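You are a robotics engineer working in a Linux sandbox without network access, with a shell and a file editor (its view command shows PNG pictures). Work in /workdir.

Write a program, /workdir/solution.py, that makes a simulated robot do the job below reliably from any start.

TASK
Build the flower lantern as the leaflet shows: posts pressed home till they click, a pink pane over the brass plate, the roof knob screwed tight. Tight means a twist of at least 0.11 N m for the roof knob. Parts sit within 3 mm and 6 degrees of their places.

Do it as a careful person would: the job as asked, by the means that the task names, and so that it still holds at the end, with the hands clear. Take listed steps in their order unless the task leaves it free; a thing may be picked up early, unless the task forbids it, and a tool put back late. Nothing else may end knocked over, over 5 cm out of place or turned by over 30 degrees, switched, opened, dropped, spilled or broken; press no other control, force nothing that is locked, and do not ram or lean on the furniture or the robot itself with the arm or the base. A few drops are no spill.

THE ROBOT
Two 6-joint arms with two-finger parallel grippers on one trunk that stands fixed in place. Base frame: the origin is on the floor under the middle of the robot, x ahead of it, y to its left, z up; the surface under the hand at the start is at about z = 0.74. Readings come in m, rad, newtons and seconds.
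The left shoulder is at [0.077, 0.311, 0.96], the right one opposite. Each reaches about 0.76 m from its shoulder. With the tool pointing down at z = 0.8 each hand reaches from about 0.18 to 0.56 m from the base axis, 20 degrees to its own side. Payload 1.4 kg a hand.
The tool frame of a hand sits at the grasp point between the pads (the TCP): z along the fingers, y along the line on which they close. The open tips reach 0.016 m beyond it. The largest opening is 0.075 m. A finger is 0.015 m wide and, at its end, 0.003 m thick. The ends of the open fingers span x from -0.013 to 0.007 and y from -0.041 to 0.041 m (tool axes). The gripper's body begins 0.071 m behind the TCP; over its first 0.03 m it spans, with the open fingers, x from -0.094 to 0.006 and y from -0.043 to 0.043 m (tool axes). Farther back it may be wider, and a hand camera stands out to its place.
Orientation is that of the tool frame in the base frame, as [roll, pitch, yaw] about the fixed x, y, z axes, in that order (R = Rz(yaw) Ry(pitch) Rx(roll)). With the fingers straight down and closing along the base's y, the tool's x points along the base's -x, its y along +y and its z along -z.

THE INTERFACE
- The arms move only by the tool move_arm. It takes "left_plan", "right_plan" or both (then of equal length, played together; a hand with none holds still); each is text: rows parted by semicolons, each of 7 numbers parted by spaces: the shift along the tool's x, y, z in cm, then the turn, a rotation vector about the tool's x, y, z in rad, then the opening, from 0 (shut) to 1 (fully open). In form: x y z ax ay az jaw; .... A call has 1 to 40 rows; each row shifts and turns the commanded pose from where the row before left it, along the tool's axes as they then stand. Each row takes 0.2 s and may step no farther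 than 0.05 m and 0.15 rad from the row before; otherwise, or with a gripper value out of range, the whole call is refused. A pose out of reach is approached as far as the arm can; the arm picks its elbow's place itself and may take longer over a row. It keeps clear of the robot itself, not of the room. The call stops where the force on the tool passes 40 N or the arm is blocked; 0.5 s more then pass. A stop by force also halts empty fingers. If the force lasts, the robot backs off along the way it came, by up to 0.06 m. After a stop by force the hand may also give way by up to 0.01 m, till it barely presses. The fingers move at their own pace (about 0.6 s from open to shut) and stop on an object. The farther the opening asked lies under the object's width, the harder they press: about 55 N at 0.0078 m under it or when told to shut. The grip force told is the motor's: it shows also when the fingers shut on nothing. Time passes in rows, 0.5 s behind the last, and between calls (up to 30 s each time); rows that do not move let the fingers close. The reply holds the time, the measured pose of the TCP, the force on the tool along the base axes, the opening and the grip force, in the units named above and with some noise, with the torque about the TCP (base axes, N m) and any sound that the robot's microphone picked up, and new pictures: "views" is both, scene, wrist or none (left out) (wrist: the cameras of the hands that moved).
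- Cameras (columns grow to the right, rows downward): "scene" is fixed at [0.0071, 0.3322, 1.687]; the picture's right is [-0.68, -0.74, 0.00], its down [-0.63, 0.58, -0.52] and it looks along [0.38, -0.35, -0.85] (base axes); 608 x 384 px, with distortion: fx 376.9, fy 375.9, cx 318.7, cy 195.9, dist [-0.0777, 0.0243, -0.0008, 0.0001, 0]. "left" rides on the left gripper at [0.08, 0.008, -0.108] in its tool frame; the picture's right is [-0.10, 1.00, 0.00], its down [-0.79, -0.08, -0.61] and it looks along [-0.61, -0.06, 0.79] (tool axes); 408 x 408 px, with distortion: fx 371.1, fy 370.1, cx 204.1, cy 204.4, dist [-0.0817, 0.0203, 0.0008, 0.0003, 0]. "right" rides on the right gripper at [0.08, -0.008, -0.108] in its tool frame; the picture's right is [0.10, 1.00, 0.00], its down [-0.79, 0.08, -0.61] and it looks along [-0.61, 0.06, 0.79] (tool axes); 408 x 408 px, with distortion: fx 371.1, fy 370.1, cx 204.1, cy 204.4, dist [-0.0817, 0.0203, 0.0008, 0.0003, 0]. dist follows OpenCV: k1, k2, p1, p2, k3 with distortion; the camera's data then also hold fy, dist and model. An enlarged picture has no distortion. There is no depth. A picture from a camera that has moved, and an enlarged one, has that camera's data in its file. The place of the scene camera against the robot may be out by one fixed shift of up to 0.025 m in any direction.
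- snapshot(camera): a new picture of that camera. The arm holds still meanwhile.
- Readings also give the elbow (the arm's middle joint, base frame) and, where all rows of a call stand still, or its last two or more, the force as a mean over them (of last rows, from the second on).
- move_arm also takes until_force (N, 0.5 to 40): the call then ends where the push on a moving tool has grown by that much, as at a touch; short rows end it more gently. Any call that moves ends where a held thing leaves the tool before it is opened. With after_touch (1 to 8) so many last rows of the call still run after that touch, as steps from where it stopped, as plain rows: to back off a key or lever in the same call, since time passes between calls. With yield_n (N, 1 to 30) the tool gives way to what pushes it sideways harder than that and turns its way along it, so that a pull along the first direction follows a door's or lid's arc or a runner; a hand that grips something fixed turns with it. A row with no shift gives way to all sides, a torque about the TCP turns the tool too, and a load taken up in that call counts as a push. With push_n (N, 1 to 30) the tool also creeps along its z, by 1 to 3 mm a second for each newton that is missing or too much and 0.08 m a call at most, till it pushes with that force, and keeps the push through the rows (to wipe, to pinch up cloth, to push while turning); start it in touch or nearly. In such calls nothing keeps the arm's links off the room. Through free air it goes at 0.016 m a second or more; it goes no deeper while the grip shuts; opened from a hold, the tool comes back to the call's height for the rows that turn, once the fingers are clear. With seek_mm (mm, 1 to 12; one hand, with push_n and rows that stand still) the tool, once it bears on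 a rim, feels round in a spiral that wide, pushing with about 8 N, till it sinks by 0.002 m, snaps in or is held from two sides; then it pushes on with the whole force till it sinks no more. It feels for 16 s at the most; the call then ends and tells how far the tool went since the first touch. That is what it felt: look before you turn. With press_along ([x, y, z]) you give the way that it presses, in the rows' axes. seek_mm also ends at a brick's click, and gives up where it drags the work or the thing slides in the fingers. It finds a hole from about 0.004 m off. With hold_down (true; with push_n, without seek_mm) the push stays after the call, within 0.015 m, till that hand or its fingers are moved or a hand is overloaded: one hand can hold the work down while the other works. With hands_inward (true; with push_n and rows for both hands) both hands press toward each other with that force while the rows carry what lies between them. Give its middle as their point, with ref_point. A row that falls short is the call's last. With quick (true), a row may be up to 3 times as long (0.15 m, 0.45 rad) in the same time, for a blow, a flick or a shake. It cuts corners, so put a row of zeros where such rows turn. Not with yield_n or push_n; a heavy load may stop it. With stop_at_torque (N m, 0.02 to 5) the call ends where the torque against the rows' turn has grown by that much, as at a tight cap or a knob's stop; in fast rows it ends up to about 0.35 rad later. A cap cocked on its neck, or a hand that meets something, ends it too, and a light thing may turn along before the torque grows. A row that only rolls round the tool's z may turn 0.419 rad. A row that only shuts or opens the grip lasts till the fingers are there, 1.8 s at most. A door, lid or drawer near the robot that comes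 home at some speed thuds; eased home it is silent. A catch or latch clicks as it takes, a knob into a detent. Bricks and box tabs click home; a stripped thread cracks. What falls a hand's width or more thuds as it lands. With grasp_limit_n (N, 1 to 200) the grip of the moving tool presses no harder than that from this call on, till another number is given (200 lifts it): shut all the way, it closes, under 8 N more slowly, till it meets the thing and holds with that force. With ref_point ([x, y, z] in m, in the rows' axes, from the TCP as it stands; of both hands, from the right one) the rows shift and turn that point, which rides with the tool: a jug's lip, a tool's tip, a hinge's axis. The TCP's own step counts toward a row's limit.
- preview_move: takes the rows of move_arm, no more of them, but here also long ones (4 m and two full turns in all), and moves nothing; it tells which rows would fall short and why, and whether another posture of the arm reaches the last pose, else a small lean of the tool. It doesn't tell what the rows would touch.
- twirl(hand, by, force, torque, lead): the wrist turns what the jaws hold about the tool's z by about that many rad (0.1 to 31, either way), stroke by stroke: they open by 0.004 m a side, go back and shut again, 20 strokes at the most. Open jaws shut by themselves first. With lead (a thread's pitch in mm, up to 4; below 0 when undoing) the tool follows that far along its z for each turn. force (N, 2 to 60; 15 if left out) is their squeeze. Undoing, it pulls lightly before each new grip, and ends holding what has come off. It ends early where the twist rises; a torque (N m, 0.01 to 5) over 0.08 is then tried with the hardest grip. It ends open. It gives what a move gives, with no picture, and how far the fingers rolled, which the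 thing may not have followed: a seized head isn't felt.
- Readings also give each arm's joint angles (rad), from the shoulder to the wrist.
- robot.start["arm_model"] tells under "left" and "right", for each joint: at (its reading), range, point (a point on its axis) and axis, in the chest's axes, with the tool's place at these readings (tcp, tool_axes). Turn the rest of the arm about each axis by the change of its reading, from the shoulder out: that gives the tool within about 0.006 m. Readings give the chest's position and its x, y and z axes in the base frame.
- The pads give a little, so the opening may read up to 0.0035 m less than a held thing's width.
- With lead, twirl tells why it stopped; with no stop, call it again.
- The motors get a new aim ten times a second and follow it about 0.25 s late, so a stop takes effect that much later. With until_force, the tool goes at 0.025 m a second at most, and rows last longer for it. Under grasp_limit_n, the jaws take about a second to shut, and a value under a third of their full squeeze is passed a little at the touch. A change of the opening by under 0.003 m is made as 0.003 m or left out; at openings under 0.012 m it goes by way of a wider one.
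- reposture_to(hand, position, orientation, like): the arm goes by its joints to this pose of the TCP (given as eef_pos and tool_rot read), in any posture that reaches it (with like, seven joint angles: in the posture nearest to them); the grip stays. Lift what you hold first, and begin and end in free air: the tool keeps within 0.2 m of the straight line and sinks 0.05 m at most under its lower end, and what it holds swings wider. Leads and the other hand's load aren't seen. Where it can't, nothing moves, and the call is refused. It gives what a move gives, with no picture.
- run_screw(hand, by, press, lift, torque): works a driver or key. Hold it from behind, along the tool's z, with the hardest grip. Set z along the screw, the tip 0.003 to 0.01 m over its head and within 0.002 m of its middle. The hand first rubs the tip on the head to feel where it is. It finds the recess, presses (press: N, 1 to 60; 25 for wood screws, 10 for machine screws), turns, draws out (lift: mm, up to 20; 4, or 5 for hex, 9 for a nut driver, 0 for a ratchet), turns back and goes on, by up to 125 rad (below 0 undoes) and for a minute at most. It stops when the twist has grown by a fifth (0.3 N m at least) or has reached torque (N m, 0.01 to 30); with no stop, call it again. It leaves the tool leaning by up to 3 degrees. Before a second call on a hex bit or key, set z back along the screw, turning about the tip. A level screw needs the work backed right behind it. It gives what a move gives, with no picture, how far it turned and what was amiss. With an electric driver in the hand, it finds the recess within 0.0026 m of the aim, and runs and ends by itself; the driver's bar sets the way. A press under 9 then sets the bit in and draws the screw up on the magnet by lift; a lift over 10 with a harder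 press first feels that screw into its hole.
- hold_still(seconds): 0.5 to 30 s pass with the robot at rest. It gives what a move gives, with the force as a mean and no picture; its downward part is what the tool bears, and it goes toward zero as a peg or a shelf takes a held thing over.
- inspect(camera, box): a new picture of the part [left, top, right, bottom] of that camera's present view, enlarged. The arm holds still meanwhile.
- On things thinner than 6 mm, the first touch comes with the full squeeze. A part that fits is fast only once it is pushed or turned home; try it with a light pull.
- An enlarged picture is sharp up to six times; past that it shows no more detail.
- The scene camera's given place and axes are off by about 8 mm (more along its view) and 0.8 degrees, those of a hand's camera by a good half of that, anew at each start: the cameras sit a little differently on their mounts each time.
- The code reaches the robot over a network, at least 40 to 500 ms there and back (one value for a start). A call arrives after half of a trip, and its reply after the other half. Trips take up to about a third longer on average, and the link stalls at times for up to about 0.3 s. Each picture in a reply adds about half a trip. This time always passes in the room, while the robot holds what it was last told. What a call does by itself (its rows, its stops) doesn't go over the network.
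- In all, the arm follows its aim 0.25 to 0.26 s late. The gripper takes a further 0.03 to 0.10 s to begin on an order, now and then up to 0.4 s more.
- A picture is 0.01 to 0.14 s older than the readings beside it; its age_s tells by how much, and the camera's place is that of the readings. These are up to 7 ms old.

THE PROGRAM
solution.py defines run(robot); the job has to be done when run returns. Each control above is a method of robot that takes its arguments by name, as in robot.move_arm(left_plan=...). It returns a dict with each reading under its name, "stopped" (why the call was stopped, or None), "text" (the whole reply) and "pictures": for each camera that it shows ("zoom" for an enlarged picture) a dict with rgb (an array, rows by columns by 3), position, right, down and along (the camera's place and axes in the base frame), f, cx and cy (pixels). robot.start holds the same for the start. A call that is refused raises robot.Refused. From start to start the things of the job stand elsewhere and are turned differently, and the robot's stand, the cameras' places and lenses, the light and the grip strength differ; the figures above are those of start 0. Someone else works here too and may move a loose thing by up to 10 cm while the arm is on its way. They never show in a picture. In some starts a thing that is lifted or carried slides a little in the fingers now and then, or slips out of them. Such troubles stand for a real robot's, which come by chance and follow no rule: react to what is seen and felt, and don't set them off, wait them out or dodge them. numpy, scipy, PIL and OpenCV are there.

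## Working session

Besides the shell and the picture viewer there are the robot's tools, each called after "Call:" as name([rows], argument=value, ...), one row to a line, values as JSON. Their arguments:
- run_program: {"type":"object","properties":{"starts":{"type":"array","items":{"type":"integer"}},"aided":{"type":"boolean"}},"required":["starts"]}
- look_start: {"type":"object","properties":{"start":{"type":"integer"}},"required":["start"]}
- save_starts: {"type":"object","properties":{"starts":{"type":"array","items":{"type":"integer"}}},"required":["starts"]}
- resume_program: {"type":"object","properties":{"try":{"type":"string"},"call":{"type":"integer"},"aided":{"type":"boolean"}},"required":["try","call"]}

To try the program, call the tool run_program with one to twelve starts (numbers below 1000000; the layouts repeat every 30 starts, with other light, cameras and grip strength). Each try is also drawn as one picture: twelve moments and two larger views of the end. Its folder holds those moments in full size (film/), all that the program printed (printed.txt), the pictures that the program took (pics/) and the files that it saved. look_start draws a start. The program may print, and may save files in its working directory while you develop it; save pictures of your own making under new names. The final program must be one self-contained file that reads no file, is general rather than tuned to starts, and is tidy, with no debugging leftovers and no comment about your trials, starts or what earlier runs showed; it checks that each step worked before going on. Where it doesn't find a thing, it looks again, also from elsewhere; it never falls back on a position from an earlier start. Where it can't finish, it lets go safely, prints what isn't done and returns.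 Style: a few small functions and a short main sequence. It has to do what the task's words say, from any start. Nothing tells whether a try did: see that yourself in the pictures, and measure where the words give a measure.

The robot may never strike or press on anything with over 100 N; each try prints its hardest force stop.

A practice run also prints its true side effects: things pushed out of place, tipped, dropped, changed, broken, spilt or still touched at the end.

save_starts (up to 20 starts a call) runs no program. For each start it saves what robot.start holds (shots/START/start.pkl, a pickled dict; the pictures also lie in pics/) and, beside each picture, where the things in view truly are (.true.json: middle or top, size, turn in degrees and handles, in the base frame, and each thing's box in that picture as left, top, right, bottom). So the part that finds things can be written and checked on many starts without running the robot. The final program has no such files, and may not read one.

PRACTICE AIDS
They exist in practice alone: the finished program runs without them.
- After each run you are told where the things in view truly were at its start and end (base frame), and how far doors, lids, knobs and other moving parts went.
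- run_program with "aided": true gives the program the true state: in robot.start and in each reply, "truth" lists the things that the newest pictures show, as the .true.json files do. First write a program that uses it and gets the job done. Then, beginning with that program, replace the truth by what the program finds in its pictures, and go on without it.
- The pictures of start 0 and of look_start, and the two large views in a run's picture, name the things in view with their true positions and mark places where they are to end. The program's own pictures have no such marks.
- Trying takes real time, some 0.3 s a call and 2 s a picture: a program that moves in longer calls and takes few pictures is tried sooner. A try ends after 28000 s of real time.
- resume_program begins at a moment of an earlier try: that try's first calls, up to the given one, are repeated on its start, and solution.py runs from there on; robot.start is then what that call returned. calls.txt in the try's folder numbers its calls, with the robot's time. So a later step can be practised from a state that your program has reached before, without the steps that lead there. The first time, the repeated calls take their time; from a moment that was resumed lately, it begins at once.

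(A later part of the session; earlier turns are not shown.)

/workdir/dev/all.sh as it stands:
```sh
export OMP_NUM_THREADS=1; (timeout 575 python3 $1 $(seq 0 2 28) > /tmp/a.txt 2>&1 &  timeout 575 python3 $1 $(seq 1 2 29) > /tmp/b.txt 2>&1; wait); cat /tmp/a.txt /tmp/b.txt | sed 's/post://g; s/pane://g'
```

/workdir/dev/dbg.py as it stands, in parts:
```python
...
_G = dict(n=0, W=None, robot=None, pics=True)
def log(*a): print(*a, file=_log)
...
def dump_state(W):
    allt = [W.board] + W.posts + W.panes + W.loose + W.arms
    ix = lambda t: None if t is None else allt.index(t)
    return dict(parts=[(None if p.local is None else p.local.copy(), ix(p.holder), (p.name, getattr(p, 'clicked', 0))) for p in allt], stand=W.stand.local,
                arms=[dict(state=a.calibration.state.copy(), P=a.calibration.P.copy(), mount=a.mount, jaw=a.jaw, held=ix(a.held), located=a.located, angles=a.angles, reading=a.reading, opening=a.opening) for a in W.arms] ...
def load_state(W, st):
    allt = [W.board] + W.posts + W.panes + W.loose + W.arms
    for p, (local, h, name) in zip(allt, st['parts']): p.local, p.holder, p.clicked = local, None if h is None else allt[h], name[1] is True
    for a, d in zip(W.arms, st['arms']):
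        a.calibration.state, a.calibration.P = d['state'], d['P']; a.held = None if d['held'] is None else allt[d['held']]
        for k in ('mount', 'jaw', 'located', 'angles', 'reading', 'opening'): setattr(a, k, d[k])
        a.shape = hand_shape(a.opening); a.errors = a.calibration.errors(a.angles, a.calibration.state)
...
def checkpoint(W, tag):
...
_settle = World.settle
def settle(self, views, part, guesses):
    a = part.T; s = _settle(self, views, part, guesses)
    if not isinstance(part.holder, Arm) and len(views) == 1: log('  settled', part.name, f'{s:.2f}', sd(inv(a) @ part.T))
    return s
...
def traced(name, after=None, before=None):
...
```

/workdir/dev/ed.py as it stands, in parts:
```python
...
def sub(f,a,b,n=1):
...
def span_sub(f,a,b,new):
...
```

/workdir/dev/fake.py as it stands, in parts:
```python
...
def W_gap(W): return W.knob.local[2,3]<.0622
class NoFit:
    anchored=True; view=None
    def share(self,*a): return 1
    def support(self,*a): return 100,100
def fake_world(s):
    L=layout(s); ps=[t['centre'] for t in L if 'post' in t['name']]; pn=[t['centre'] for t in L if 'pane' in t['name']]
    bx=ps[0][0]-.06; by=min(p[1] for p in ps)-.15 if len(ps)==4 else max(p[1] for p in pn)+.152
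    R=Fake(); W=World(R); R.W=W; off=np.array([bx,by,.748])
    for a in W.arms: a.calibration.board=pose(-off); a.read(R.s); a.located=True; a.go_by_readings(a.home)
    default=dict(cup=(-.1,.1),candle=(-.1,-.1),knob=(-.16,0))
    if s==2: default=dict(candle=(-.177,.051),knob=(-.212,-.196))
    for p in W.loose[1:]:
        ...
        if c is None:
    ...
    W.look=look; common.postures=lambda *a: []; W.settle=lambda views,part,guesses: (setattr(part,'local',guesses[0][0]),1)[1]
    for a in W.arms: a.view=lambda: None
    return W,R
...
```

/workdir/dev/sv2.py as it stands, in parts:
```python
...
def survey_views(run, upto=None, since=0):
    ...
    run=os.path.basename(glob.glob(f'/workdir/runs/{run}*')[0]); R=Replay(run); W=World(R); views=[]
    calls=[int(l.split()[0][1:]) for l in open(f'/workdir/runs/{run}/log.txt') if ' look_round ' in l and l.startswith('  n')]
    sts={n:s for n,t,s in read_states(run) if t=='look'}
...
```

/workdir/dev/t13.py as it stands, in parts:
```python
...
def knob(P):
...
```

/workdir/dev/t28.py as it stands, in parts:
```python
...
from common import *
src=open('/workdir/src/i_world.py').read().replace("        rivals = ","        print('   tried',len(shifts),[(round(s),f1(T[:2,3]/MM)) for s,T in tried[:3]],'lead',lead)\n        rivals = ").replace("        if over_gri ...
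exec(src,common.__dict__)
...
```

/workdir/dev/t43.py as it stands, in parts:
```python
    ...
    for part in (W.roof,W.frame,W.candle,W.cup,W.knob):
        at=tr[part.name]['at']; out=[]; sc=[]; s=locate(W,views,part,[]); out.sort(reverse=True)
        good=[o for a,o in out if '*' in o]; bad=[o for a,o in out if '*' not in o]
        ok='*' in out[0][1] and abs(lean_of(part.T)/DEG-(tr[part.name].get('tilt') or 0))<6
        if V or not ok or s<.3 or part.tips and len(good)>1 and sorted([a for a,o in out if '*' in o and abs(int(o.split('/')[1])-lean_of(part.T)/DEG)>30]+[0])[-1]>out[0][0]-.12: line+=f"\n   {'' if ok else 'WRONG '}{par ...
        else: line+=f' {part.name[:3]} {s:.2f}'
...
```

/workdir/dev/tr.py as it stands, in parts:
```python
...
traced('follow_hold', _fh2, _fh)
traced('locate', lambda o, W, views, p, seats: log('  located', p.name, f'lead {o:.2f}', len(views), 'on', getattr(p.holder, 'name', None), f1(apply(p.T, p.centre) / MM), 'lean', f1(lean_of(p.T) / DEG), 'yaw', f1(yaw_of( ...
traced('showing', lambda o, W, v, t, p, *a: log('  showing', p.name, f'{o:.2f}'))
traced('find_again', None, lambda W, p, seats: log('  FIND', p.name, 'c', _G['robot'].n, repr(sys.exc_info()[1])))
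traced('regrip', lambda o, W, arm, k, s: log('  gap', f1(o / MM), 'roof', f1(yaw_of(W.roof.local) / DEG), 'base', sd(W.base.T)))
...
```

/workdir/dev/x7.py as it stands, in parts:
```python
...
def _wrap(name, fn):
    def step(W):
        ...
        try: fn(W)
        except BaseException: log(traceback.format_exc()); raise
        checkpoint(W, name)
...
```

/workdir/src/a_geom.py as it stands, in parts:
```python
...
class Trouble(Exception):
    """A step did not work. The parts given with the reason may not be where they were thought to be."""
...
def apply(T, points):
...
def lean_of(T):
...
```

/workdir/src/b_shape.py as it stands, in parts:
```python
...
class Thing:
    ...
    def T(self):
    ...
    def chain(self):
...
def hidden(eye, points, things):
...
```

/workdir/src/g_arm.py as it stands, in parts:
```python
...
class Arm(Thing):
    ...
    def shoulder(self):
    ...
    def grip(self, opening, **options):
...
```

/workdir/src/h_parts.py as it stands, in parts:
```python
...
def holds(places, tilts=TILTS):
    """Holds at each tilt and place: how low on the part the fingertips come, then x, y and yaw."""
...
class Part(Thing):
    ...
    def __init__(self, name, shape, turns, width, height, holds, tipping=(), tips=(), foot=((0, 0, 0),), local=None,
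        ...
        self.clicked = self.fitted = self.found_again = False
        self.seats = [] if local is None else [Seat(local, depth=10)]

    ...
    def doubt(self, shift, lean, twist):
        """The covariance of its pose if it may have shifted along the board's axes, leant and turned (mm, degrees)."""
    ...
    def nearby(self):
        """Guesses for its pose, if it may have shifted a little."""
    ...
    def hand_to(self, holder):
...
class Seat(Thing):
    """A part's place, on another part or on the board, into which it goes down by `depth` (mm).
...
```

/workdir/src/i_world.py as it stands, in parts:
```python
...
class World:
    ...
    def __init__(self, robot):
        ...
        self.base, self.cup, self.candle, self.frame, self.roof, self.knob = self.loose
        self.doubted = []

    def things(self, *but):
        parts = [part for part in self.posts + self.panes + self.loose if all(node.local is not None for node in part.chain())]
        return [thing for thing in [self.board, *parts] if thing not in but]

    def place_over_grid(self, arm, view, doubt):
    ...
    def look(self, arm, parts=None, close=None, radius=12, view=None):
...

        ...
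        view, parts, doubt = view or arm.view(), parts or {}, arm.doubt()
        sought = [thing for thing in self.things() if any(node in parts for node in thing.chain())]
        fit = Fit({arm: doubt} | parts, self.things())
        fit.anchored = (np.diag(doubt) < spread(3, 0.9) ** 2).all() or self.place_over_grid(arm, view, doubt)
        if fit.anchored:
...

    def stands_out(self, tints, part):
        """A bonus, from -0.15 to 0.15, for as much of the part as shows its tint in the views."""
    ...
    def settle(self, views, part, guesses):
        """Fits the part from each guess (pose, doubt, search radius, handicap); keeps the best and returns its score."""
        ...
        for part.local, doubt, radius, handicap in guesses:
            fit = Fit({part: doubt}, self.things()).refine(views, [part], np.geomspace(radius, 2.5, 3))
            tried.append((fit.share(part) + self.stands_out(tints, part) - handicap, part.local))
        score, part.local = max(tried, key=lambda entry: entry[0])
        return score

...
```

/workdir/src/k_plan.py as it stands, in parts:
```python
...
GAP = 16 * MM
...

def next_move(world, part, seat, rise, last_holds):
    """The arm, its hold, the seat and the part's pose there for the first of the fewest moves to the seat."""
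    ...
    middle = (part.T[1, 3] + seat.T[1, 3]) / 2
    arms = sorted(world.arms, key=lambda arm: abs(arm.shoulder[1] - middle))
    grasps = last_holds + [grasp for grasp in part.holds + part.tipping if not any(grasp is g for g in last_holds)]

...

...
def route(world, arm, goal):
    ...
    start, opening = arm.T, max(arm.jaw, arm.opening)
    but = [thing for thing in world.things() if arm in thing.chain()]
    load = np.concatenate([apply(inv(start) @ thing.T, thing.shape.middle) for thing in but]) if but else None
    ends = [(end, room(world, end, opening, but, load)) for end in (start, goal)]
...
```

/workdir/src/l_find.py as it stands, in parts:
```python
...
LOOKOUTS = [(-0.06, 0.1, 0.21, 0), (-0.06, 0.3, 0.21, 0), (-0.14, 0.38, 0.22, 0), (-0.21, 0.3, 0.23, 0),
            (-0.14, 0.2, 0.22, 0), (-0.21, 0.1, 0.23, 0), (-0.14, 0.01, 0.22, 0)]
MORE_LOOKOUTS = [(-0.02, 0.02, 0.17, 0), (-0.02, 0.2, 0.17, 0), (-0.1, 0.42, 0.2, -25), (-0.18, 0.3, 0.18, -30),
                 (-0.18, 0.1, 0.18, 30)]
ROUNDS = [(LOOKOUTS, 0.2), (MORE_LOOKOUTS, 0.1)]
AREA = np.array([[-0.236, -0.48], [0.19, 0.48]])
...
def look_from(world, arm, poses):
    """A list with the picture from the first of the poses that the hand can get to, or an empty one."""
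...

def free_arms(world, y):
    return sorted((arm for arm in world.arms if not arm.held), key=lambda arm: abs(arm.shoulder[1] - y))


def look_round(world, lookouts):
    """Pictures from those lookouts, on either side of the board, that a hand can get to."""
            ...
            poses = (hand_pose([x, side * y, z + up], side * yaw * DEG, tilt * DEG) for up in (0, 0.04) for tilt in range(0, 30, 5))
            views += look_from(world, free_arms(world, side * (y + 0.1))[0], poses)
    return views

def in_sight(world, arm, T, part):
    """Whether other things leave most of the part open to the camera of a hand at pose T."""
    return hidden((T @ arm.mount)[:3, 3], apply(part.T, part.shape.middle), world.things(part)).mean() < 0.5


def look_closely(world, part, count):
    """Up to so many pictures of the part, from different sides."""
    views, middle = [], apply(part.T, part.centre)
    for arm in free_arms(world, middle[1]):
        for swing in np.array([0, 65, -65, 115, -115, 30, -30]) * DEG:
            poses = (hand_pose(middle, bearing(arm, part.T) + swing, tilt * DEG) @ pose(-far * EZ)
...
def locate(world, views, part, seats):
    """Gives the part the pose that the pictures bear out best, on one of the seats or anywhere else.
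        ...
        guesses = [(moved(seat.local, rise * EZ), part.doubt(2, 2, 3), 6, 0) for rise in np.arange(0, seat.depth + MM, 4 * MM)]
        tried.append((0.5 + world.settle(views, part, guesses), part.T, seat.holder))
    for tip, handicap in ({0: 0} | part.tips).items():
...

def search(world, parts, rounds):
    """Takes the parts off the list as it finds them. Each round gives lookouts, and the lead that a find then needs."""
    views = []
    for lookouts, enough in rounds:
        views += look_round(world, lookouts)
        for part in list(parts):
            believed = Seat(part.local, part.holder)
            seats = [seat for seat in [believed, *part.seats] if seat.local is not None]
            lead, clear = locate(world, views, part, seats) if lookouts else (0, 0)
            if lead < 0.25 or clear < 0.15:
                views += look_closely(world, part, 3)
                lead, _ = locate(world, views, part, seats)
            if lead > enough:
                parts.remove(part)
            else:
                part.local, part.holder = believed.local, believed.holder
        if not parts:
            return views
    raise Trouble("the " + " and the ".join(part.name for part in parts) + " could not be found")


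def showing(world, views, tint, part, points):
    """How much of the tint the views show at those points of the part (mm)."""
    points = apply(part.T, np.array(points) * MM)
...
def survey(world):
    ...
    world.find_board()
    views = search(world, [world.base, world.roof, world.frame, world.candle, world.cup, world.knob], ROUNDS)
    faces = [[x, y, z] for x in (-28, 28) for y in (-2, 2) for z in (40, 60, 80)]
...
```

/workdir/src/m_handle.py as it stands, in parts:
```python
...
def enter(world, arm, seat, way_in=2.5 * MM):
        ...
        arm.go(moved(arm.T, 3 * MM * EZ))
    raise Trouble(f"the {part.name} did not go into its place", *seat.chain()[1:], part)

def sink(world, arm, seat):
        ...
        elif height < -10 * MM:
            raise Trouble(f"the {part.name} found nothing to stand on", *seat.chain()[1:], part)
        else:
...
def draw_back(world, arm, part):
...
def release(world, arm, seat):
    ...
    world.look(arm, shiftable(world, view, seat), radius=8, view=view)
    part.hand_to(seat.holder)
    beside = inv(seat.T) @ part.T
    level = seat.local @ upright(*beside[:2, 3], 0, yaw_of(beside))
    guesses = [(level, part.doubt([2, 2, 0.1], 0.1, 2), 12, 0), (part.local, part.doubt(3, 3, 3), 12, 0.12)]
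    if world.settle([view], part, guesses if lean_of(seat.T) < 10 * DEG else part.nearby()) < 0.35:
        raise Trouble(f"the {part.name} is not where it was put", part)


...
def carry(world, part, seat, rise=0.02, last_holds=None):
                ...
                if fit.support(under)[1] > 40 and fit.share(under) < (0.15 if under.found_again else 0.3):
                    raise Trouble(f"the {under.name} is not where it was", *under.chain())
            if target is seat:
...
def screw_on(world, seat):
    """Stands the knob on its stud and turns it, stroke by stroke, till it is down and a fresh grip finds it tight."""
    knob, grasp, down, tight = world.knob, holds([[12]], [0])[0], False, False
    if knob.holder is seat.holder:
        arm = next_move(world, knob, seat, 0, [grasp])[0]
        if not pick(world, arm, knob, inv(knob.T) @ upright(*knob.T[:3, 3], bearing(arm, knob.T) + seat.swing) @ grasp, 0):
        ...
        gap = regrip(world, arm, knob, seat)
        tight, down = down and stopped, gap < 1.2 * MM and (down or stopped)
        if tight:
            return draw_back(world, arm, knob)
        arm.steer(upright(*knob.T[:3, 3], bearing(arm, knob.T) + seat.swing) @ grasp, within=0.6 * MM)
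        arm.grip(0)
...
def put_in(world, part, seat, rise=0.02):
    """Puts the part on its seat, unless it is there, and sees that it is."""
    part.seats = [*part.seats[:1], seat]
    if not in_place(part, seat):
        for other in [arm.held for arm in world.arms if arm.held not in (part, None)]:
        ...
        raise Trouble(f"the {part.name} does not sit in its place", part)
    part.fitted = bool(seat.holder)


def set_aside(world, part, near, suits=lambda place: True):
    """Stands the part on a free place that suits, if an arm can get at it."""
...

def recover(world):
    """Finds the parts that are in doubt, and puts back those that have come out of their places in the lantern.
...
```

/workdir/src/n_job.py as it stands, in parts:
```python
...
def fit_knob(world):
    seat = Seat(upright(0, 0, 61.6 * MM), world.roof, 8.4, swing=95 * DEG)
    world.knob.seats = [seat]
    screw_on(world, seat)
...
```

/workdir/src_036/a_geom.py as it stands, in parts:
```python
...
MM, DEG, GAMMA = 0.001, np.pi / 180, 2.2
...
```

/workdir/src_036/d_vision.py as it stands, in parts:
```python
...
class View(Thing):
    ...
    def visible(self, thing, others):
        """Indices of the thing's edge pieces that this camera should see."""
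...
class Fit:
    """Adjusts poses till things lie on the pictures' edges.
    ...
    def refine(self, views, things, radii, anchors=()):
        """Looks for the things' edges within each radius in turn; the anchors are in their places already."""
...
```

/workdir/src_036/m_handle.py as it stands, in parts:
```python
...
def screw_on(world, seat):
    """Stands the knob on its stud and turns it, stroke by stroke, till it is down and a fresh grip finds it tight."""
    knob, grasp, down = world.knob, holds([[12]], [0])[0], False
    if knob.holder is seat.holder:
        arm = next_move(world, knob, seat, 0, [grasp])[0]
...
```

```bash
cd /workdir/dev; python3 - <<'E'
from ed import *
sub('h_parts.py','''        self.seats = [] if local is None else [Seat(local, depth=10)]''','''        self.origin = self.seat = Seat(local)''')
sub('i_world.py','''        parts = [part for part in self.posts + self.panes + self.loose if all(node.local is not None for node in part.chain())]
        return [thing for thing in [self.board, *parts] if thing not in but]
''','''        parts = [part for part in self.loose + self.posts + self.panes if all(node.local is not None for node in part.chain())]
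        return [thing for thing in [self.board, *parts] if thing not in but]

    def with_load(self, *holders):
        """The parts among the holders, and those that ride on them."""
        return [thing for thing in self.things() if any(node in holders for node in thing.chain())]
''')
sub('i_world.py','''        sought = [thing for thing in self.things() if any(node in parts for node in thing.chain())]
        fit = Fit({arm: doubt} | parts, self.things())
''','''        sought, fit = self.with_load(*parts), Fit({arm: doubt} | parts, self.things())
''')
sub('i_world.py','''            fit = Fit({part: doubt}, self.things()).refine(views, [part], np.geomspace(radius, 2.5, 3))
            tried.append((fit.share(part) + self.stands_out(tints, part) - handicap, part.local))
''','''            fit = Fit({part: doubt}, self.things()).refine(views, self.with_load(part), np.geomspace(radius, 2.5, 3))
            tried.append((fit.share(*self.with_load(part)) + self.stands_out(tints, part) - handicap, part.local))
''')
sub('k_plan.py','''    but = [thing for thing in world.things() if arm in thing.chain()]
''','''    but = world.with_load(arm)
''')
sub('k_plan.py','''    arms = sorted(world.arms, key=lambda arm: abs(arm.shoulder[1] - middle))
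''','''    arms = [part.holder] if part.holder in world.arms else free_arms(world, middle)
''')
sub('k_plan.py','''def next_move(''','''def free_arms(world, y):
    return sorted((arm for arm in world.arms if not arm.held), key=lambda arm: abs(arm.shoulder[1] - y))


def next_move(''')
sub('l_find.py','''def free_arms(world, y):
    return sorted((arm for arm in world.arms if not arm.held), key=lambda arm: abs(arm.shoulder[1] - y))


''','')
sub('l_find.py','''            views += look_from(world, free_arms(world, side * (y + 0.1))[0], poses)
''','''            for arm in free_arms(world, side * (y + 0.1))[:1]:
                views += look_from(world, arm, poses)
''')
sub('l_find.py','''    return hidden((T @ arm.mount)[:3, 3], apply(part.T, part.shape.middle), world.things(part)).mean() < 0.5
''','''    others = world.things(*world.with_load(part))
    return hidden((T @ arm.mount)[:3, 3], apply(part.T, part.shape.middle), others).mean() < 0.5
''')
sub('l_find.py','''    views, middle = [], apply(part.T, part.centre)
''','''    views, middle = [], apply(part.T, part.centre)
    middle[2] = max(apply(thing.T, thing.centre)[2] for thing in world.with_load(part))
''')
sub('l_find.py','''        tried.append((0.5 + world.settle(views, part, guesses), part.T, seat.holder))''','''        tried.append((0.5 + world.settle(views, part, guesses + part.nearby()), part.T, seat.holder))''')
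span_sub('l_find.py','def search(','def showing(','''def search(world, parts, rounds):
    """Looks for the parts, round by round; each round gives lookouts, and the lead that a find then needs."""
    views, missing = [], list(parts)
    for lookouts, enough in rounds:
        views += look_round(world, lookouts) if missing else []
        for part in list(missing):
            believed = Seat(part.local, part.holder)
            seats = [seat for seat in (believed, part.origin, part.seat) if seat.local is not None]
            lead, clear = locate(world, views, part, seats) if lookouts else (0, 0)
            if lead < 0.25 or clear < 0.15:
                views += look_closely(world, part, 3)
                lead, _ = locate(world, views, part, seats)
            if lead > enough:
                missing.remove(part)
            else:
                part.local, part.holder = believed.local, believed.holder
    for part in missing:
        if part.local is None:
            raise Trouble(f"the {part.name} was not found")
    return views


''')
sub('l_find.py','''ROUNDS = [(LOOKOUTS, 0.2), (MORE_LOOKOUTS, 0.1)]''','''ROUNDS = [([], 0.35), (LOOKOUTS, 0.2), (MORE_LOOKOUTS, 0.1)]''')
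sub('l_find.py','world.cup, world.knob], ROUNDS)','world.cup, world.knob], ROUNDS[1:])')
sub('m_handle.py','''did not go into its place", *seat.chain()[1:], part)''','''did not go into its place", world.base, seat.holder, part)''')
sub('m_handle.py','''found nothing to stand on", *seat.chain()[1:], part)''','''found nothing to stand on", world.base, seat.holder, part)''')
sub('m_handle.py','''is not where it was", *under.chain())''','''is not where it was", world.base, under)''')
sub('m_handle.py','''        raise Trouble(f"the {part.name} is not where it was put", part)
''','''        raise Trouble(f"the {part.name} is not where it was put", *world.with_load(part))
    for load in world.with_load(part)[1:]:
        if world.settle([view], load, [(load.local, load.doubt(0.5, 0.5, 0.5), 6, 0)]) < 0.35:
            raise Trouble(f"the {load.name} has come out of its place", load)
''')
sub('m_handle.py','''    if knob.holder is seat.holder:
''','''    if knob.holder not in world.arms and math.dist(knob.T[:3, 3], seat.T[:3, 3]) < 10 * MM:
''')
sub('m_handle.py','''    knob, grasp, down, tight = world.knob, holds([[12]], [0])[0], False, False
''','''    knob, grasp, down = world.knob, holds([[12]], [0])[0], False
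''')
sub('m_handle.py','''        tight, down = down and stopped, gap < 1.2 * MM and (down or stopped)
        if tight:
            return draw_back(world, arm, knob)
''','''        if down and stopped:
            return draw_back(world, arm, knob)
        down = gap < 1.2 * MM and (down or stopped)
''')
sub('m_handle.py','''    part.seats = [*part.seats[:1], seat]
''','''    part.seat = seat
''')
sub('m_handle.py','''    part.fitted = bool(seat.holder)
''','''    part.hand_to(seat.holder)
    part.fitted = bool(seat.holder)
''')
span_sub('m_handle.py','def recover(',None,'''def recover(world, doubted):
    """Finds the parts that are in doubt, and puts back those that have come out of their places in the lantern.

    One that a hand still holds is put down, to be taken anew.
    """
    held = [part for part in doubted if part.holder in world.arms]
    lying = [part for part in world.things() if part in doubted and part not in held]
    for part in lying:
        part.found_again = True
        for arm in world.arms:
            if not arm.held and math.dist(arm.T[:3, 3], apply(part.T, part.centre)) < 0.07:
                arm.grip(max(part.width + GAP, arm.jaw))
                draw_back(world, arm, part)
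    search(world, lying, ROUNDS)
    for part in held:
        if part not in world.panes:
            set_aside(world, part, part.T[:2, 3])
            search(world, [] if part.holder else [part], ROUNDS)
    for part in lying + held:
        if part.fitted:
            put_in(world, part, part.seat)


def insist(world, step):
    """Takes the step; after a trouble, it looks anew and tries again."""
    troubles, doubted = [], set()
    while True:
        try:
            recover(world, doubted & set(world.things()))
            doubted.clear()
            return step(world)
        except Trouble as trouble:
            troubles.append(str(trouble))
            if troubles.count(str(trouble)) > 3 or len(troubles) > 9:
                raise
            doubted.update(trouble.parts)
            print(f"Trying again, as {trouble}.")
''')
sub('i_world.py','        self.doubted = []\n','')
sub('n_job.py','world.knob.seats = [seat]','world.knob.seat = seat')

# dev tracing
sub('tr.py',"traced('find_again', None, lambda W, p, seats: log('  FIND', p.name, 'c', _G['robot'].n, repr(sys.exc_info()[1])))",
"""traced('recover', None, lambda W, ps: ps and (checkpoint(W, 'recover'), log('  FIND', [p.name for p in ps], 'c', _G['robot'].n)))
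traced('set_aside', None, lambda W, p, *a, **k: (checkpoint(W, p.name), log('== aside', p.name, 'c', _G['robot'].n)))
def print(*a, _print=print, **k): _print(*a, **k); log('  SAID', *a, 'c', _G['robot'].n)""")
sub('tr.py',"f'lead {o:.2f}'","f'lead {o[0]:.2f} {o[1]:.2f}'")
sub('x7.py',"except BaseException: log(traceback.format_exc()); raise","except Trouble: raise\n        except BaseException: log(traceback.format_exc()); raise")
sub('dbg.py',"    a = part.T; s = _settle(self, views, part, guesses)\n    if not isinstance(part.holder, Arm) and len(views) == 1:","    a = part.T; s = _settle(self, views, part, guesses)\n    if not isinstance(part.holder, Arm) and sys._getframe(1).f_code.co_name != 'locate':")
sub('dbg.py',"(p.name, getattr(p, 'clicked', 0)))","(p.name, getattr(p, 'clicked', 0), getattr(p, 'fitted', 0), (p.seat.local, ix(p.seat.holder), p.seat.depth) if hasattr(p, 'seat') else None))")
sub('dbg.py',"    for a, d in zip(W.arms, st['arms']):","    for p, (local, h, name) in zip(allt, st['parts']):\n        if len(name) > 2 and name[3]: p.fitted, p.seat = name[2], Seat(name[3][0], None if name[3][1] is None else allt[name[3][1]], name[3][2] / MM)\n    for a, d in zip(W.arms, st['arms']):")
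sub('sm',"FIND\\|","FIND\\|SAID\\|")
sub('fake.py',"class NoFit:","class NoView:\n    def visible(self,*a): return [0]*99\nclass NoFit:")
sub('fake.py',"a.view=lambda: None","a.view=NoView")
sub('fake.py',"    anchored=True; view=None","    anchored=True; view=type('V',(),dict(T=None))()")
sub('t43.py',"s=locate(W,views,part,[]);","s,cl=locate(W,views,part,[]);")
sub('t43.py',"or part.tips and len(good)>1 and sorted([a for a,o in out if '*' in o and abs(int(o.split('/')[1])-lean_of(part.T)/DEG)>30]+[0])[-1]>out[0][0]-.12:","or cl<.15:")
sub('t43.py',"{s:.2f} {' '.join(good[:4])}","{s:.2f} {cl:.2f} {' '.join(good[:4])}")
sub('sv2.py',"if ' look_round ' in l and","if (' look_round ' in l or ' look_from ' in l) and")
E
grep -h "FINAL post" ../runs/03[56]*/log.txt | awk '{split($3,a,","); print a[3]}' | sort -n | tr '\n' ' '; echo
export OMP_NUM_THREADS=1; python3 t43.py 036_start63 034_start70 034_start79 036_start100 033_start43 > /tmp/a.txt 2>&1 & python3 t43.py 033_start{31,33,30,32,52,35} > /tmp/b.txt 2>&1; wait; cat /tmp/a.txt /tmp/b.txt
```

```text
-0.0 -0.0 -0.0 0.0 0.0 0.0 0.0 0.0 0.0 0.0 0.0 0.0 0.0 0.0 0.0 0.0 0.0 0.0 0.0 0.0 0.0 0.0 0.0 0.0 0.0 0.0 0.0 0.0 0.0 0.0 0.0 0.0 0.0 0.0 0.0 0.0 0.0 0.0 0.0 0.0 1.3 
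t63 roo 0.37 fra 0.75 can 0.40 cup 0.66 kno 0.80 79s
t70 roo 0.47 fra 0.87 can 0.55 cup 0.69
   WRONG knob t180 .58 .01 .62+.66*5/1 .57+.69*0/180 .68+.39*8/91 .28+.42*15/1 | .20+.31 79s
t79 roo 0.38 fra 0.79
   candle t90 .41 .08 .70+.84*0/90 .70+.77*16/90 .52+.39*8/86 | .55+.59 .48+.66 cup 0.73 kno 0.89 143s
100 roo 0.47 fra 0.85 can 0.61 cup 0.78
   knob t180 .61 .07 .64+.71*0/179 .65+.63*5/0 .70+.41*8/92 .26+.46*14/1 | .31+.43 .21+.25 81s
t43 roo 0.37 fra 0.82 can 0.71
   WRONG cup t12 .38 .11 .61+.61*1/4 .63+.48*0/167 | .39+.45 .39+.37
   knob t0 .66 .01 .77+.60*4/1 .77+.59*2/175 .67+.43*3/89 | .20+.46 .18+.33 121s
t31
   roof t0 .24 .94 .34+.60*0/0 | .25+.45 .21+.34 fra 0.86 can 0.99 cup 0.46 kno 0.89 78s
t33 roo 0.48 fra 0.71 can 0.47 cup 0.61
   knob t0 .43 .09 .60+.54*8/2 .58+.47*3/179 .62+.40*2/90 .60+.38*9/90 | .18+.38 .21+.35 100s
t30 roo 0.49 fra 0.45 can 1.05 cup 0.70 kno 0.93 79s
t32 roo 0.37 fra 0.64 can 1.13 cup 0.87 kno 0.81 80s
t52 roo 0.30 fra 0.70 can 0.84 cup 0.76 kno 0.88 81s
t35
   roof t0 .29 1.01 .35+.66*0/0 | .21+.51 .20+.46 fra 0.75 can 0.74 cup 0.61 kno 0.80 77s
```

```bash
cd /workdir/dev; sh all.sh t18.py
```

```text
0 cup:l30 cand:r10 base:r10 r40 l20 l30 l10 r10 r10 r10 r10 knob:r30 fram:l20 roof:r10 knob:r30* knob:r-0 | -125.0,-34.3 292 2115 0.000 33s
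2 cup:l10 cand:l10 roof:l40 knob:r10 base:l20 l40 l20 l30 l20 r20 r10 r10 r10 fram:l20 roof:l30 knob:l30* knob:r-0 | -125.0,-234.3 301 2213 0.000 20s
4 cup:l20 cand:l20 roof:r20 knob:r10 base:r20 l40 l20 l30 l10 r10 r10 r10 r10 fram:l20 roof:r20 knob:r-0 | -125.0,-134.3 293 2173 0.000 18s
6 cup:l10 cand:l10 knob:l10 base:l10 l20 l10 l10 l10 r10 r10 r10 r10 fram:l10 roof:r10 knob:r-0 | -125.0,-113.9 281 2078 0.000 15s
8 cup:r10 cand:l40 base:r10 l40 l20 l30 l10 r10 r10 r10 r10 fram:l20 roof:r10 knob:r-0 | -125.0,-84.3 272 2060 0.000 17s
10 cup:r10 cand:l30 base:r10 knob:r40* knob:r50* knob:l-40* knob:r30 l20 l10 l10 l10 r10 r10 r10 r10 fram:l10 roof:r10 knob:r-0 | -125.0,36.1 313 2371 0.000 55s
12 cup:r10 cand:r10 knob:r10 base:r10 r40 l20 l30 l10 r10 r10 r10 r10 fram:l20 roof:r10 knob:r-0 | -125.0,-34.3 281 2053 0.000 16s
14 cup:l10 cand:l20 knob:r-0 base:r10 l20 l10 l10 l10 r10 r10 r10 r10 fram:l10 roof:r10 knob:l30* knob:r-0 | -125.0,-63.9 294 2218 0.000 23s
16 cup:r10 cand:l30 knob:r-0 base:r10 l40 l20 l30 l10 r10 r10 r10 r10 fram:l20 roof:r10 knob:r-0 | -125.0,-84.3 283 2125 0.000 20s
18 cup:r40 cand:r10 base:r10 r30 l30 l30 l20 r10 r10 r10 r20 fram:r-0 roof:r10 knob:r-0 | -125.0,65.7 268 2005 0.000 15s
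20 cup:l10 cand:l10 roof:r40 base:l20 l40 l20 l30 l10 r20 r10 r10 r10 fram:l20 roof:l30 knob:r-0 | -125.0,-184.3 282 2140 0.000 19s
22 cup:r10 cand:l30 knob:r30 base:r10 r40 l20 l30 l10 r10 r10 r10 r10 fram:l20 roof:r10 knob:r-0 | -125.0,-34.3 283 2107 0.000 18s
24 cup:r10 cand:r10 knob:r10 base:r10 r40 l20 l30 l10 r10 r10 r10 r10 fram:l20 roof:r10 knob:r-0 | -125.0,-34.3 281 2039 0.000 16s
26 cup:r20 cand:l20 roof:r10 base:r20 l40 l20 l30 l10 r10 r10 r10 r10 fram:l20 roof:r10 knob:r-0 | -125.0,-134.3 283 2096 0.000 18s
28 cup:l-10 cand:l10 knob:l10 base:l10 l20 l10 l10 l10 r10 r10 r10 r10 fram:l10 roof:r10 knob:l30* knob:r-0 | -125.0,-163.9 292 2149 0.000 19s
1 cup:r50 cand:r10 knob:l10 base:r10 r40 l20 l30 l10 r10 r10 r10 r10 fram:r10 roof:r10 knob:l-0* knob:r-0 | -125.0,-34.3 293 2160 0.000 17s
3 cup:r10 cand:r20 knob:r10 base:r10 l40 l20 l30 l10 r10 r10 r10 r10 fram:l20 roof:r10 knob:r-0 | -125.0,-84.3 281 2069 0.000 18s
5 cup:r20 cand:r10 base:r10 l40 l20 l30 l10 r10 r10 r10 r10 knob:r30 fram:l20 roof:r10 knob:l30* knob:r-0 | -125.0,-84.3 291 2153 0.000 32s
7 cup:r10 cand:r10 base:r10 l20 l10 l10 l10 r10 r10 r10 r10 fram:l10 roof:r10 knob:r-0 | -125.0,-13.9 271 2034 0.000 14s
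9 cup:r10 cand:l20 knob:r10 base:r10 l20 l10 l10 l10 r10 r10 r10 r10 fram:l10 roof:r10 knob:r-0 | -125.0,-13.9 285 2135 0.000 16s
11 cup:l10 cand:l10 knob:l10 base:l10 l20 l10 l10 l10 r10 r10 r10 r10 fram:l10 roof:r10 knob:l30* knob:r-0 | -125.0,-113.9 292 2121 0.000 18s
13 cup:r10 cand:r10 knob:r10 base:r10 r40 l20 l30 l10 r10 r10 r10 r10 fram:l20 roof:r10 knob:r-0 | -125.0,-34.3 279 2063 0.000 15s
15 cup:l20 cand:l20 roof:r20 knob:r10 base:r20 l40 l20 l30 l10 r10 r10 r10 r10 fram:l20 roof:r20 knob:r-0 | -125.0,-134.3 293 2163 0.000 19s
17 cup:l-10 cand:r10 knob:l10 base:r10 l20 l10 l10 l10 r10 r10 r10 r10 fram:l10 roof:r10 knob:l30* knob:r-0 | -125.0,-13.9 296 2246 0.000 19s
19 cup:r-0 cand:l-50* cand:r10 knob:r10 base:r10 r40 l20 l30 l10 r10 r10 r10 r10 fram:l20 roof:r10 knob:r30* knob:r-0 | -125.0,-34.3 303 2218 0.014 23s
21 cup:r10 cand:r10 knob:r10 base:r10 r40 l20 l30 l10 r10 r10 r10 r10 fram:l20 roof:r10 knob:r30* knob:r-0 | -125.0,-34.3 290 2090 0.000 22s
23 cup:r20 cand:l30 base:r10 r40 l20 l30 l10 r10 r10 r10 r10 fram:l20 roof:r10 knob:r-0 | -125.0,-34.3 273 2060 0.000 16s
25 cup:r10 cand:r10 knob:r10 base:r10 r30 l30 l30 l20 r10 r10 r10 r20 fram:r20 roof:r10 knob:r-0 | -125.0,65.7 279 2059 0.000 17s
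27 cup:r40 cand:r20 knob:r10 base:r10 l20 l10 l10 l10 r10 r10 r10 r10 fram:l10 roof:r10 knob:r-0 | -125.0,36.1 282 2127 0.000 17s
29 cup:r-0 cand:r10 knob:r10 base:r10 r40 l20 l30 l10 r10 r10 r10 r10 fram:l20 roof:r10 knob:l30* knob:r-0 | -125.0,-34.3 290 2138 0.014 19s
```

```bash
cd /workdir; ls; wc -l src/*.py; ls dev; ls runs | tail -20; cat dev/build.py; cat dev/x7.py; cat dev/dbg.py
```

```text
dev
pics
runs
shots
solution.py
src
src_036
start0
v
   87 src/a_geom.py
  129 src/b_shape.py
  151 src/c_kit.py
  187 src/d_vision.py
   68 src/e_grid.py
  110 src/f_chain.py
  127 src/g_arm.py
   96 src/h_parts.py
  106 src/i_world.py
  199 src/k_plan.py
  191 src/l_find.py
  314 src/m_handle.py
   83 src/n_job.py
 1848 total
__pycache__
all.sh
atrest.py
build.py
bumps.py
calls.py
common.py
dbg.py
ed.py
fake.py
kin.py
lay.py
lg
lib0.py
loc.pkl
models0.py
mont.py
moves.py
plot.py
resid.py
sm
sv.py
sv2.py
t1.py
t10.py
t11.py
t12.py
t13.py
t14.py
t15.py
t16.py
t17.py
t18.py
t19.py
t2.py
t20.py
t21.py
t22.py
t23.py
t24.py
t25.py
t26.py
t27.py
t28.py
t29.py
t3.py
t30.py
t31.py
t32.py
t33.py
t34.py
t35.py
t36.py
t37.py
t38.py
t39.py
t4.py
t40.py
t41.py
t42.py
t43.py
t44.py
t45.py
t5.py
t6.py
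t7.py
t8.py
t9.py
tr.py
tries.py
tru.py
x1.py
x10.py
x11.py
x12.py
x13.py
x14.py
x15.py
x16.py
x2.py
x3.py
x4.py
x5.py
x6.py
x7.py
x8.py
x9.py
034_start70
034_start79
035_start61
035_start66
036_start100
036_start109
036_start60
036_start62
036_start63
036_start65
036_start72
036_start73
036_start74
036_start82
036_start87
036_start88
037_start73
038_start73
039_start73
040_start88
#!/usr/bin/env python3
"""build.py [extra files | python lines...]: src/*.py (+extras) -> solution.py"""
import sys,glob,ast
s=''.join(open(f).read() for f in sorted(glob.glob('/workdir/src/*.py')))+''.join(open('/workdir/dev/'+a).read() if a.endswith('.py') else a+'\n' for a in sys.argv[1:])
ast.parse(s); open('/workdir/solution.py','w').write(s)
RESUME = None
def _wrap(name, fn):
    def step(W):
        log('#####', name, 'c', _G['robot'].n, 'cpu', round(time.process_time()), 'real', round(time.time() - _T0))
        try: fn(W)
        except Trouble: raise
        except BaseException: log(traceback.format_exc()); raise
        checkpoint(W, name)
    return step
STEPS = {name: _wrap(name, fn) for name, fn in STEPS.items()}
_run, _T0 = run, time.time()
def run(robot):
    global World
    robot = Recorder(robot)
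    if RESUME:
        W = resumed(robot, *RESUME[:2]); World = lambda robot: W
        for name in list(STEPS)[:RESUME[2]]: del STEPS[name]
    _run(robot); log('END c', robot.n, 'cpu', round(time.process_time()), 'real', round(time.time() - _T0))


import pickle, sys, time, os, traceback
np.set_printoptions(precision=1, suppress=True, linewidth=200)
_log = open('log.txt', 'w', buffering=1)
_G = dict(n=0, W=None, robot=None, pics=True)
def log(*a): print(*a, file=_log)
def f1(v): return ','.join(f'{x:.1f}' for x in np.ravel(v))
def sd(T): return f1(step_of(T) / spread(1, 1))
def truths(r):
    c = r['truth']; return c['things'] if isinstance(c, dict) else c
class Recorder:
    def __init__(self, robot):
        self.r, self.Refused, self.start, self.f, self.n = robot, robot.Refused, robot.start, open('rec.pkl', 'wb'), 0
        self.put('start', {}, robot.start); _G['robot'] = self; self.last = robot.start
    def put(self, name, kw, reply):
        d = dict(reply); d['pictures'] = {c: {**p, 'rgb': cv2.imencode('.png', np.ascontiguousarray(p['rgb']), [16, 1])[1]} for c, p in (reply.get('pictures') or {}).items()}
        pickle.dump((name, kw, d), self.f); self.f.flush()
    def __getattr__(self, name):
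        def call(**kw):
            reply = getattr(self.r, name)(**kw); self.put(name, kw, reply); self.n += 1; self.last = reply if 'time_s' in reply else self.last
            if reply.get('pictures'): self.lastpic = reply
            extra = [l for l in reply['text'].split('\n') if not l.startswith(('stops so far', 'time_s', 'left_', 'right_', 'chest', 'left joints', 'right joints', 'truth')) and name not in ('snapshot', 'inspect')]
            if extra or reply['stopped']: log(f'    c{self.n}', name, {k: v for k, v in kw.items() if 'plan' not in k and k != 'press_along'}, ' | '.join(extra)[:600 if name == 'twirl' else 200])
            return reply
        return call
def overlay(fit, view):
    im = (255 * (view.rgb[..., ::-1] / 255.) ** 0.7).astype(np.uint8).copy()
    for e in fit.edges:
        if e.view is not view: continue
        s = e.thing.shape
        a, b = (view.project(apply(e.thing.T, s.middle[e.index] + t * s.half[e.index])) for t in (-.5, .5))
        for p, q, m in zip(a, b, e.miss):
            c = (0, 255, 0) if abs(m) < 1 else (0, 0, 255) if np.isfinite(m) else (255, 128, 0)
            cv2.line(im, tuple((p * 16).astype(int)), tuple((q * 16).astype(int)), c, 1, cv2.LINE_AA, 4)
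    return im
def dump_state(W):
    allt = [W.board] + W.posts + W.panes + W.loose + W.arms
    ix = lambda t: None if t is None else allt.index(t)
    return dict(parts=[(None if p.local is None else p.local.copy(), ix(p.holder), (p.name, getattr(p, 'clicked', 0), getattr(p, 'fitted', 0), (p.seat.local, ix(p.seat.holder), p.seat.depth) if hasattr(p, 'seat') else None)) for p in allt], stand=W.stand.local,
                arms=[dict(state=a.calibration.state.copy(), P=a.calibration.P.copy(), mount=a.mount, jaw=a.jaw, held=ix(a.held), located=a.located, angles=a.angles, reading=a.reading, opening=a.opening) for a in W.arms])
def load_state(W, st):
    allt = [W.board] + W.posts + W.panes + W.loose + W.arms
    for p, (local, h, name) in zip(allt, st['parts']): p.local, p.holder, p.clicked = local, None if h is None else allt[h], name[1] is True
    for p, (local, h, name) in zip(allt, st['parts']):
        if len(name) > 2 and name[3]: p.fitted, p.seat = name[2], Seat(name[3][0], None if name[3][1] is None else allt[name[3][1]], name[3][2] / MM)
    for a, d in zip(W.arms, st['arms']):
        a.calibration.state, a.calibration.P = d['state'], d['P']; a.held = None if d['held'] is None else allt[d['held']]
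        for k in ('mount', 'jaw', 'located', 'angles', 'reading', 'opening'): setattr(a, k, d[k])
        a.shape = hand_shape(a.opening); a.errors = a.calibration.errors(a.angles, a.calibration.state)
_states = open('states.pkl', 'wb')
def checkpoint(W, tag):
    pickle.dump((_G['robot'].n, tag, dump_state(W)), _states); _states.flush()
def read_states(run):
    out = []
    with open(f'/workdir/runs/{run}/states.pkl', 'rb') as f:
        while True:
            try: out.append(pickle.load(f))
            except EOFError: return out
def resumed(robot, run, call):
    with open(f'/workdir/runs/{run}/rec.pkl', 'rb') as f: st = pickle.load(f)[2]
    st['pictures'] = {c: {**p, 'rgb': cv2.imdecode(p['rgb'], 1)} for c, p in st['pictures'].items()}
    now, robot.start = robot.start, st; robot.n = call
    robot.f.seek(0); robot.f.truncate()
    with open(f'/workdir/runs/{run}/rec.pkl', 'rb') as f:
        for i in range(call + 1):
            r = pickle.load(f)
            if 'left_opening' in r[2]: now = robot.last = r[2]
            pickle.dump(r if i == 0 else (r[0], r[1], {**r[2], 'pictures': {}}), robot.f)
    W = World(robot); load_state(W, [s for n, t, s in read_states(run) if n == call][-1])
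    for a in W.arms: a.read(now)
    if W.base.holder is None: W.base.local = upright(*W.base.T[:2, 3], 0, yaw_of(W.base.T))
    return W
_look = World.look
def look(self, arm, *a, **k):
    _G['W'] = self; checkpoint(self, 'look'); c = _G['robot'].n; fit = _look(self, arm, *a, **k); _G['n'] += 1
    who = sys._getframe(1).f_code.co_name
    views = list(dict.fromkeys([fit.view] + [e.view for e in fit.edges]))
    if _G['pics']:
        for i, v in enumerate(views): cv2.imwrite(f'n{c:04d}{"abcde"[i]}.jpg', overlay(fit, v))
    sup = lambda *t: '%d/%d' % fit.support(*t)
    log(f'  n{c:04d}', who, arm.side[0], 'board', sup(self.board), '' if fit.anchored else 'ADRIFT', sd(inv(fit.expected[0]) @ arm.local),
        *[f'| {p.name} {sup(p)} {sd(inv(e) @ p.local)}' for p, e in list(zip(fit.nodes, fit.expected))[1:]])
    return fit
World.look = look
_settle = World.settle
def settle(self, views, part, guesses):
    a = part.T; s = _settle(self, views, part, guesses)
    if not isinstance(part.holder, Arm) and sys._getframe(1).f_code.co_name != 'locate': log('  settled', part.name, f'{s:.2f}', sd(inv(a) @ part.T))
    return s
World.settle = settle
def traced(name, after=None, before=None):
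    fn = globals()[name]
    def wrapper(*a, **k):
        if before: before(*a, **k)
        out = fn(*a, **k)
        if after: after(out, *a, **k)
        return out
    globals()[name] = wrapper
def seat_err(part, seat): return sd(inv(part.nearest_turn(seat.T)) @ part.T)
def tilt_of(T): return np.arctan2(-T[2, 0], -T[2, 2]) / DEG
```

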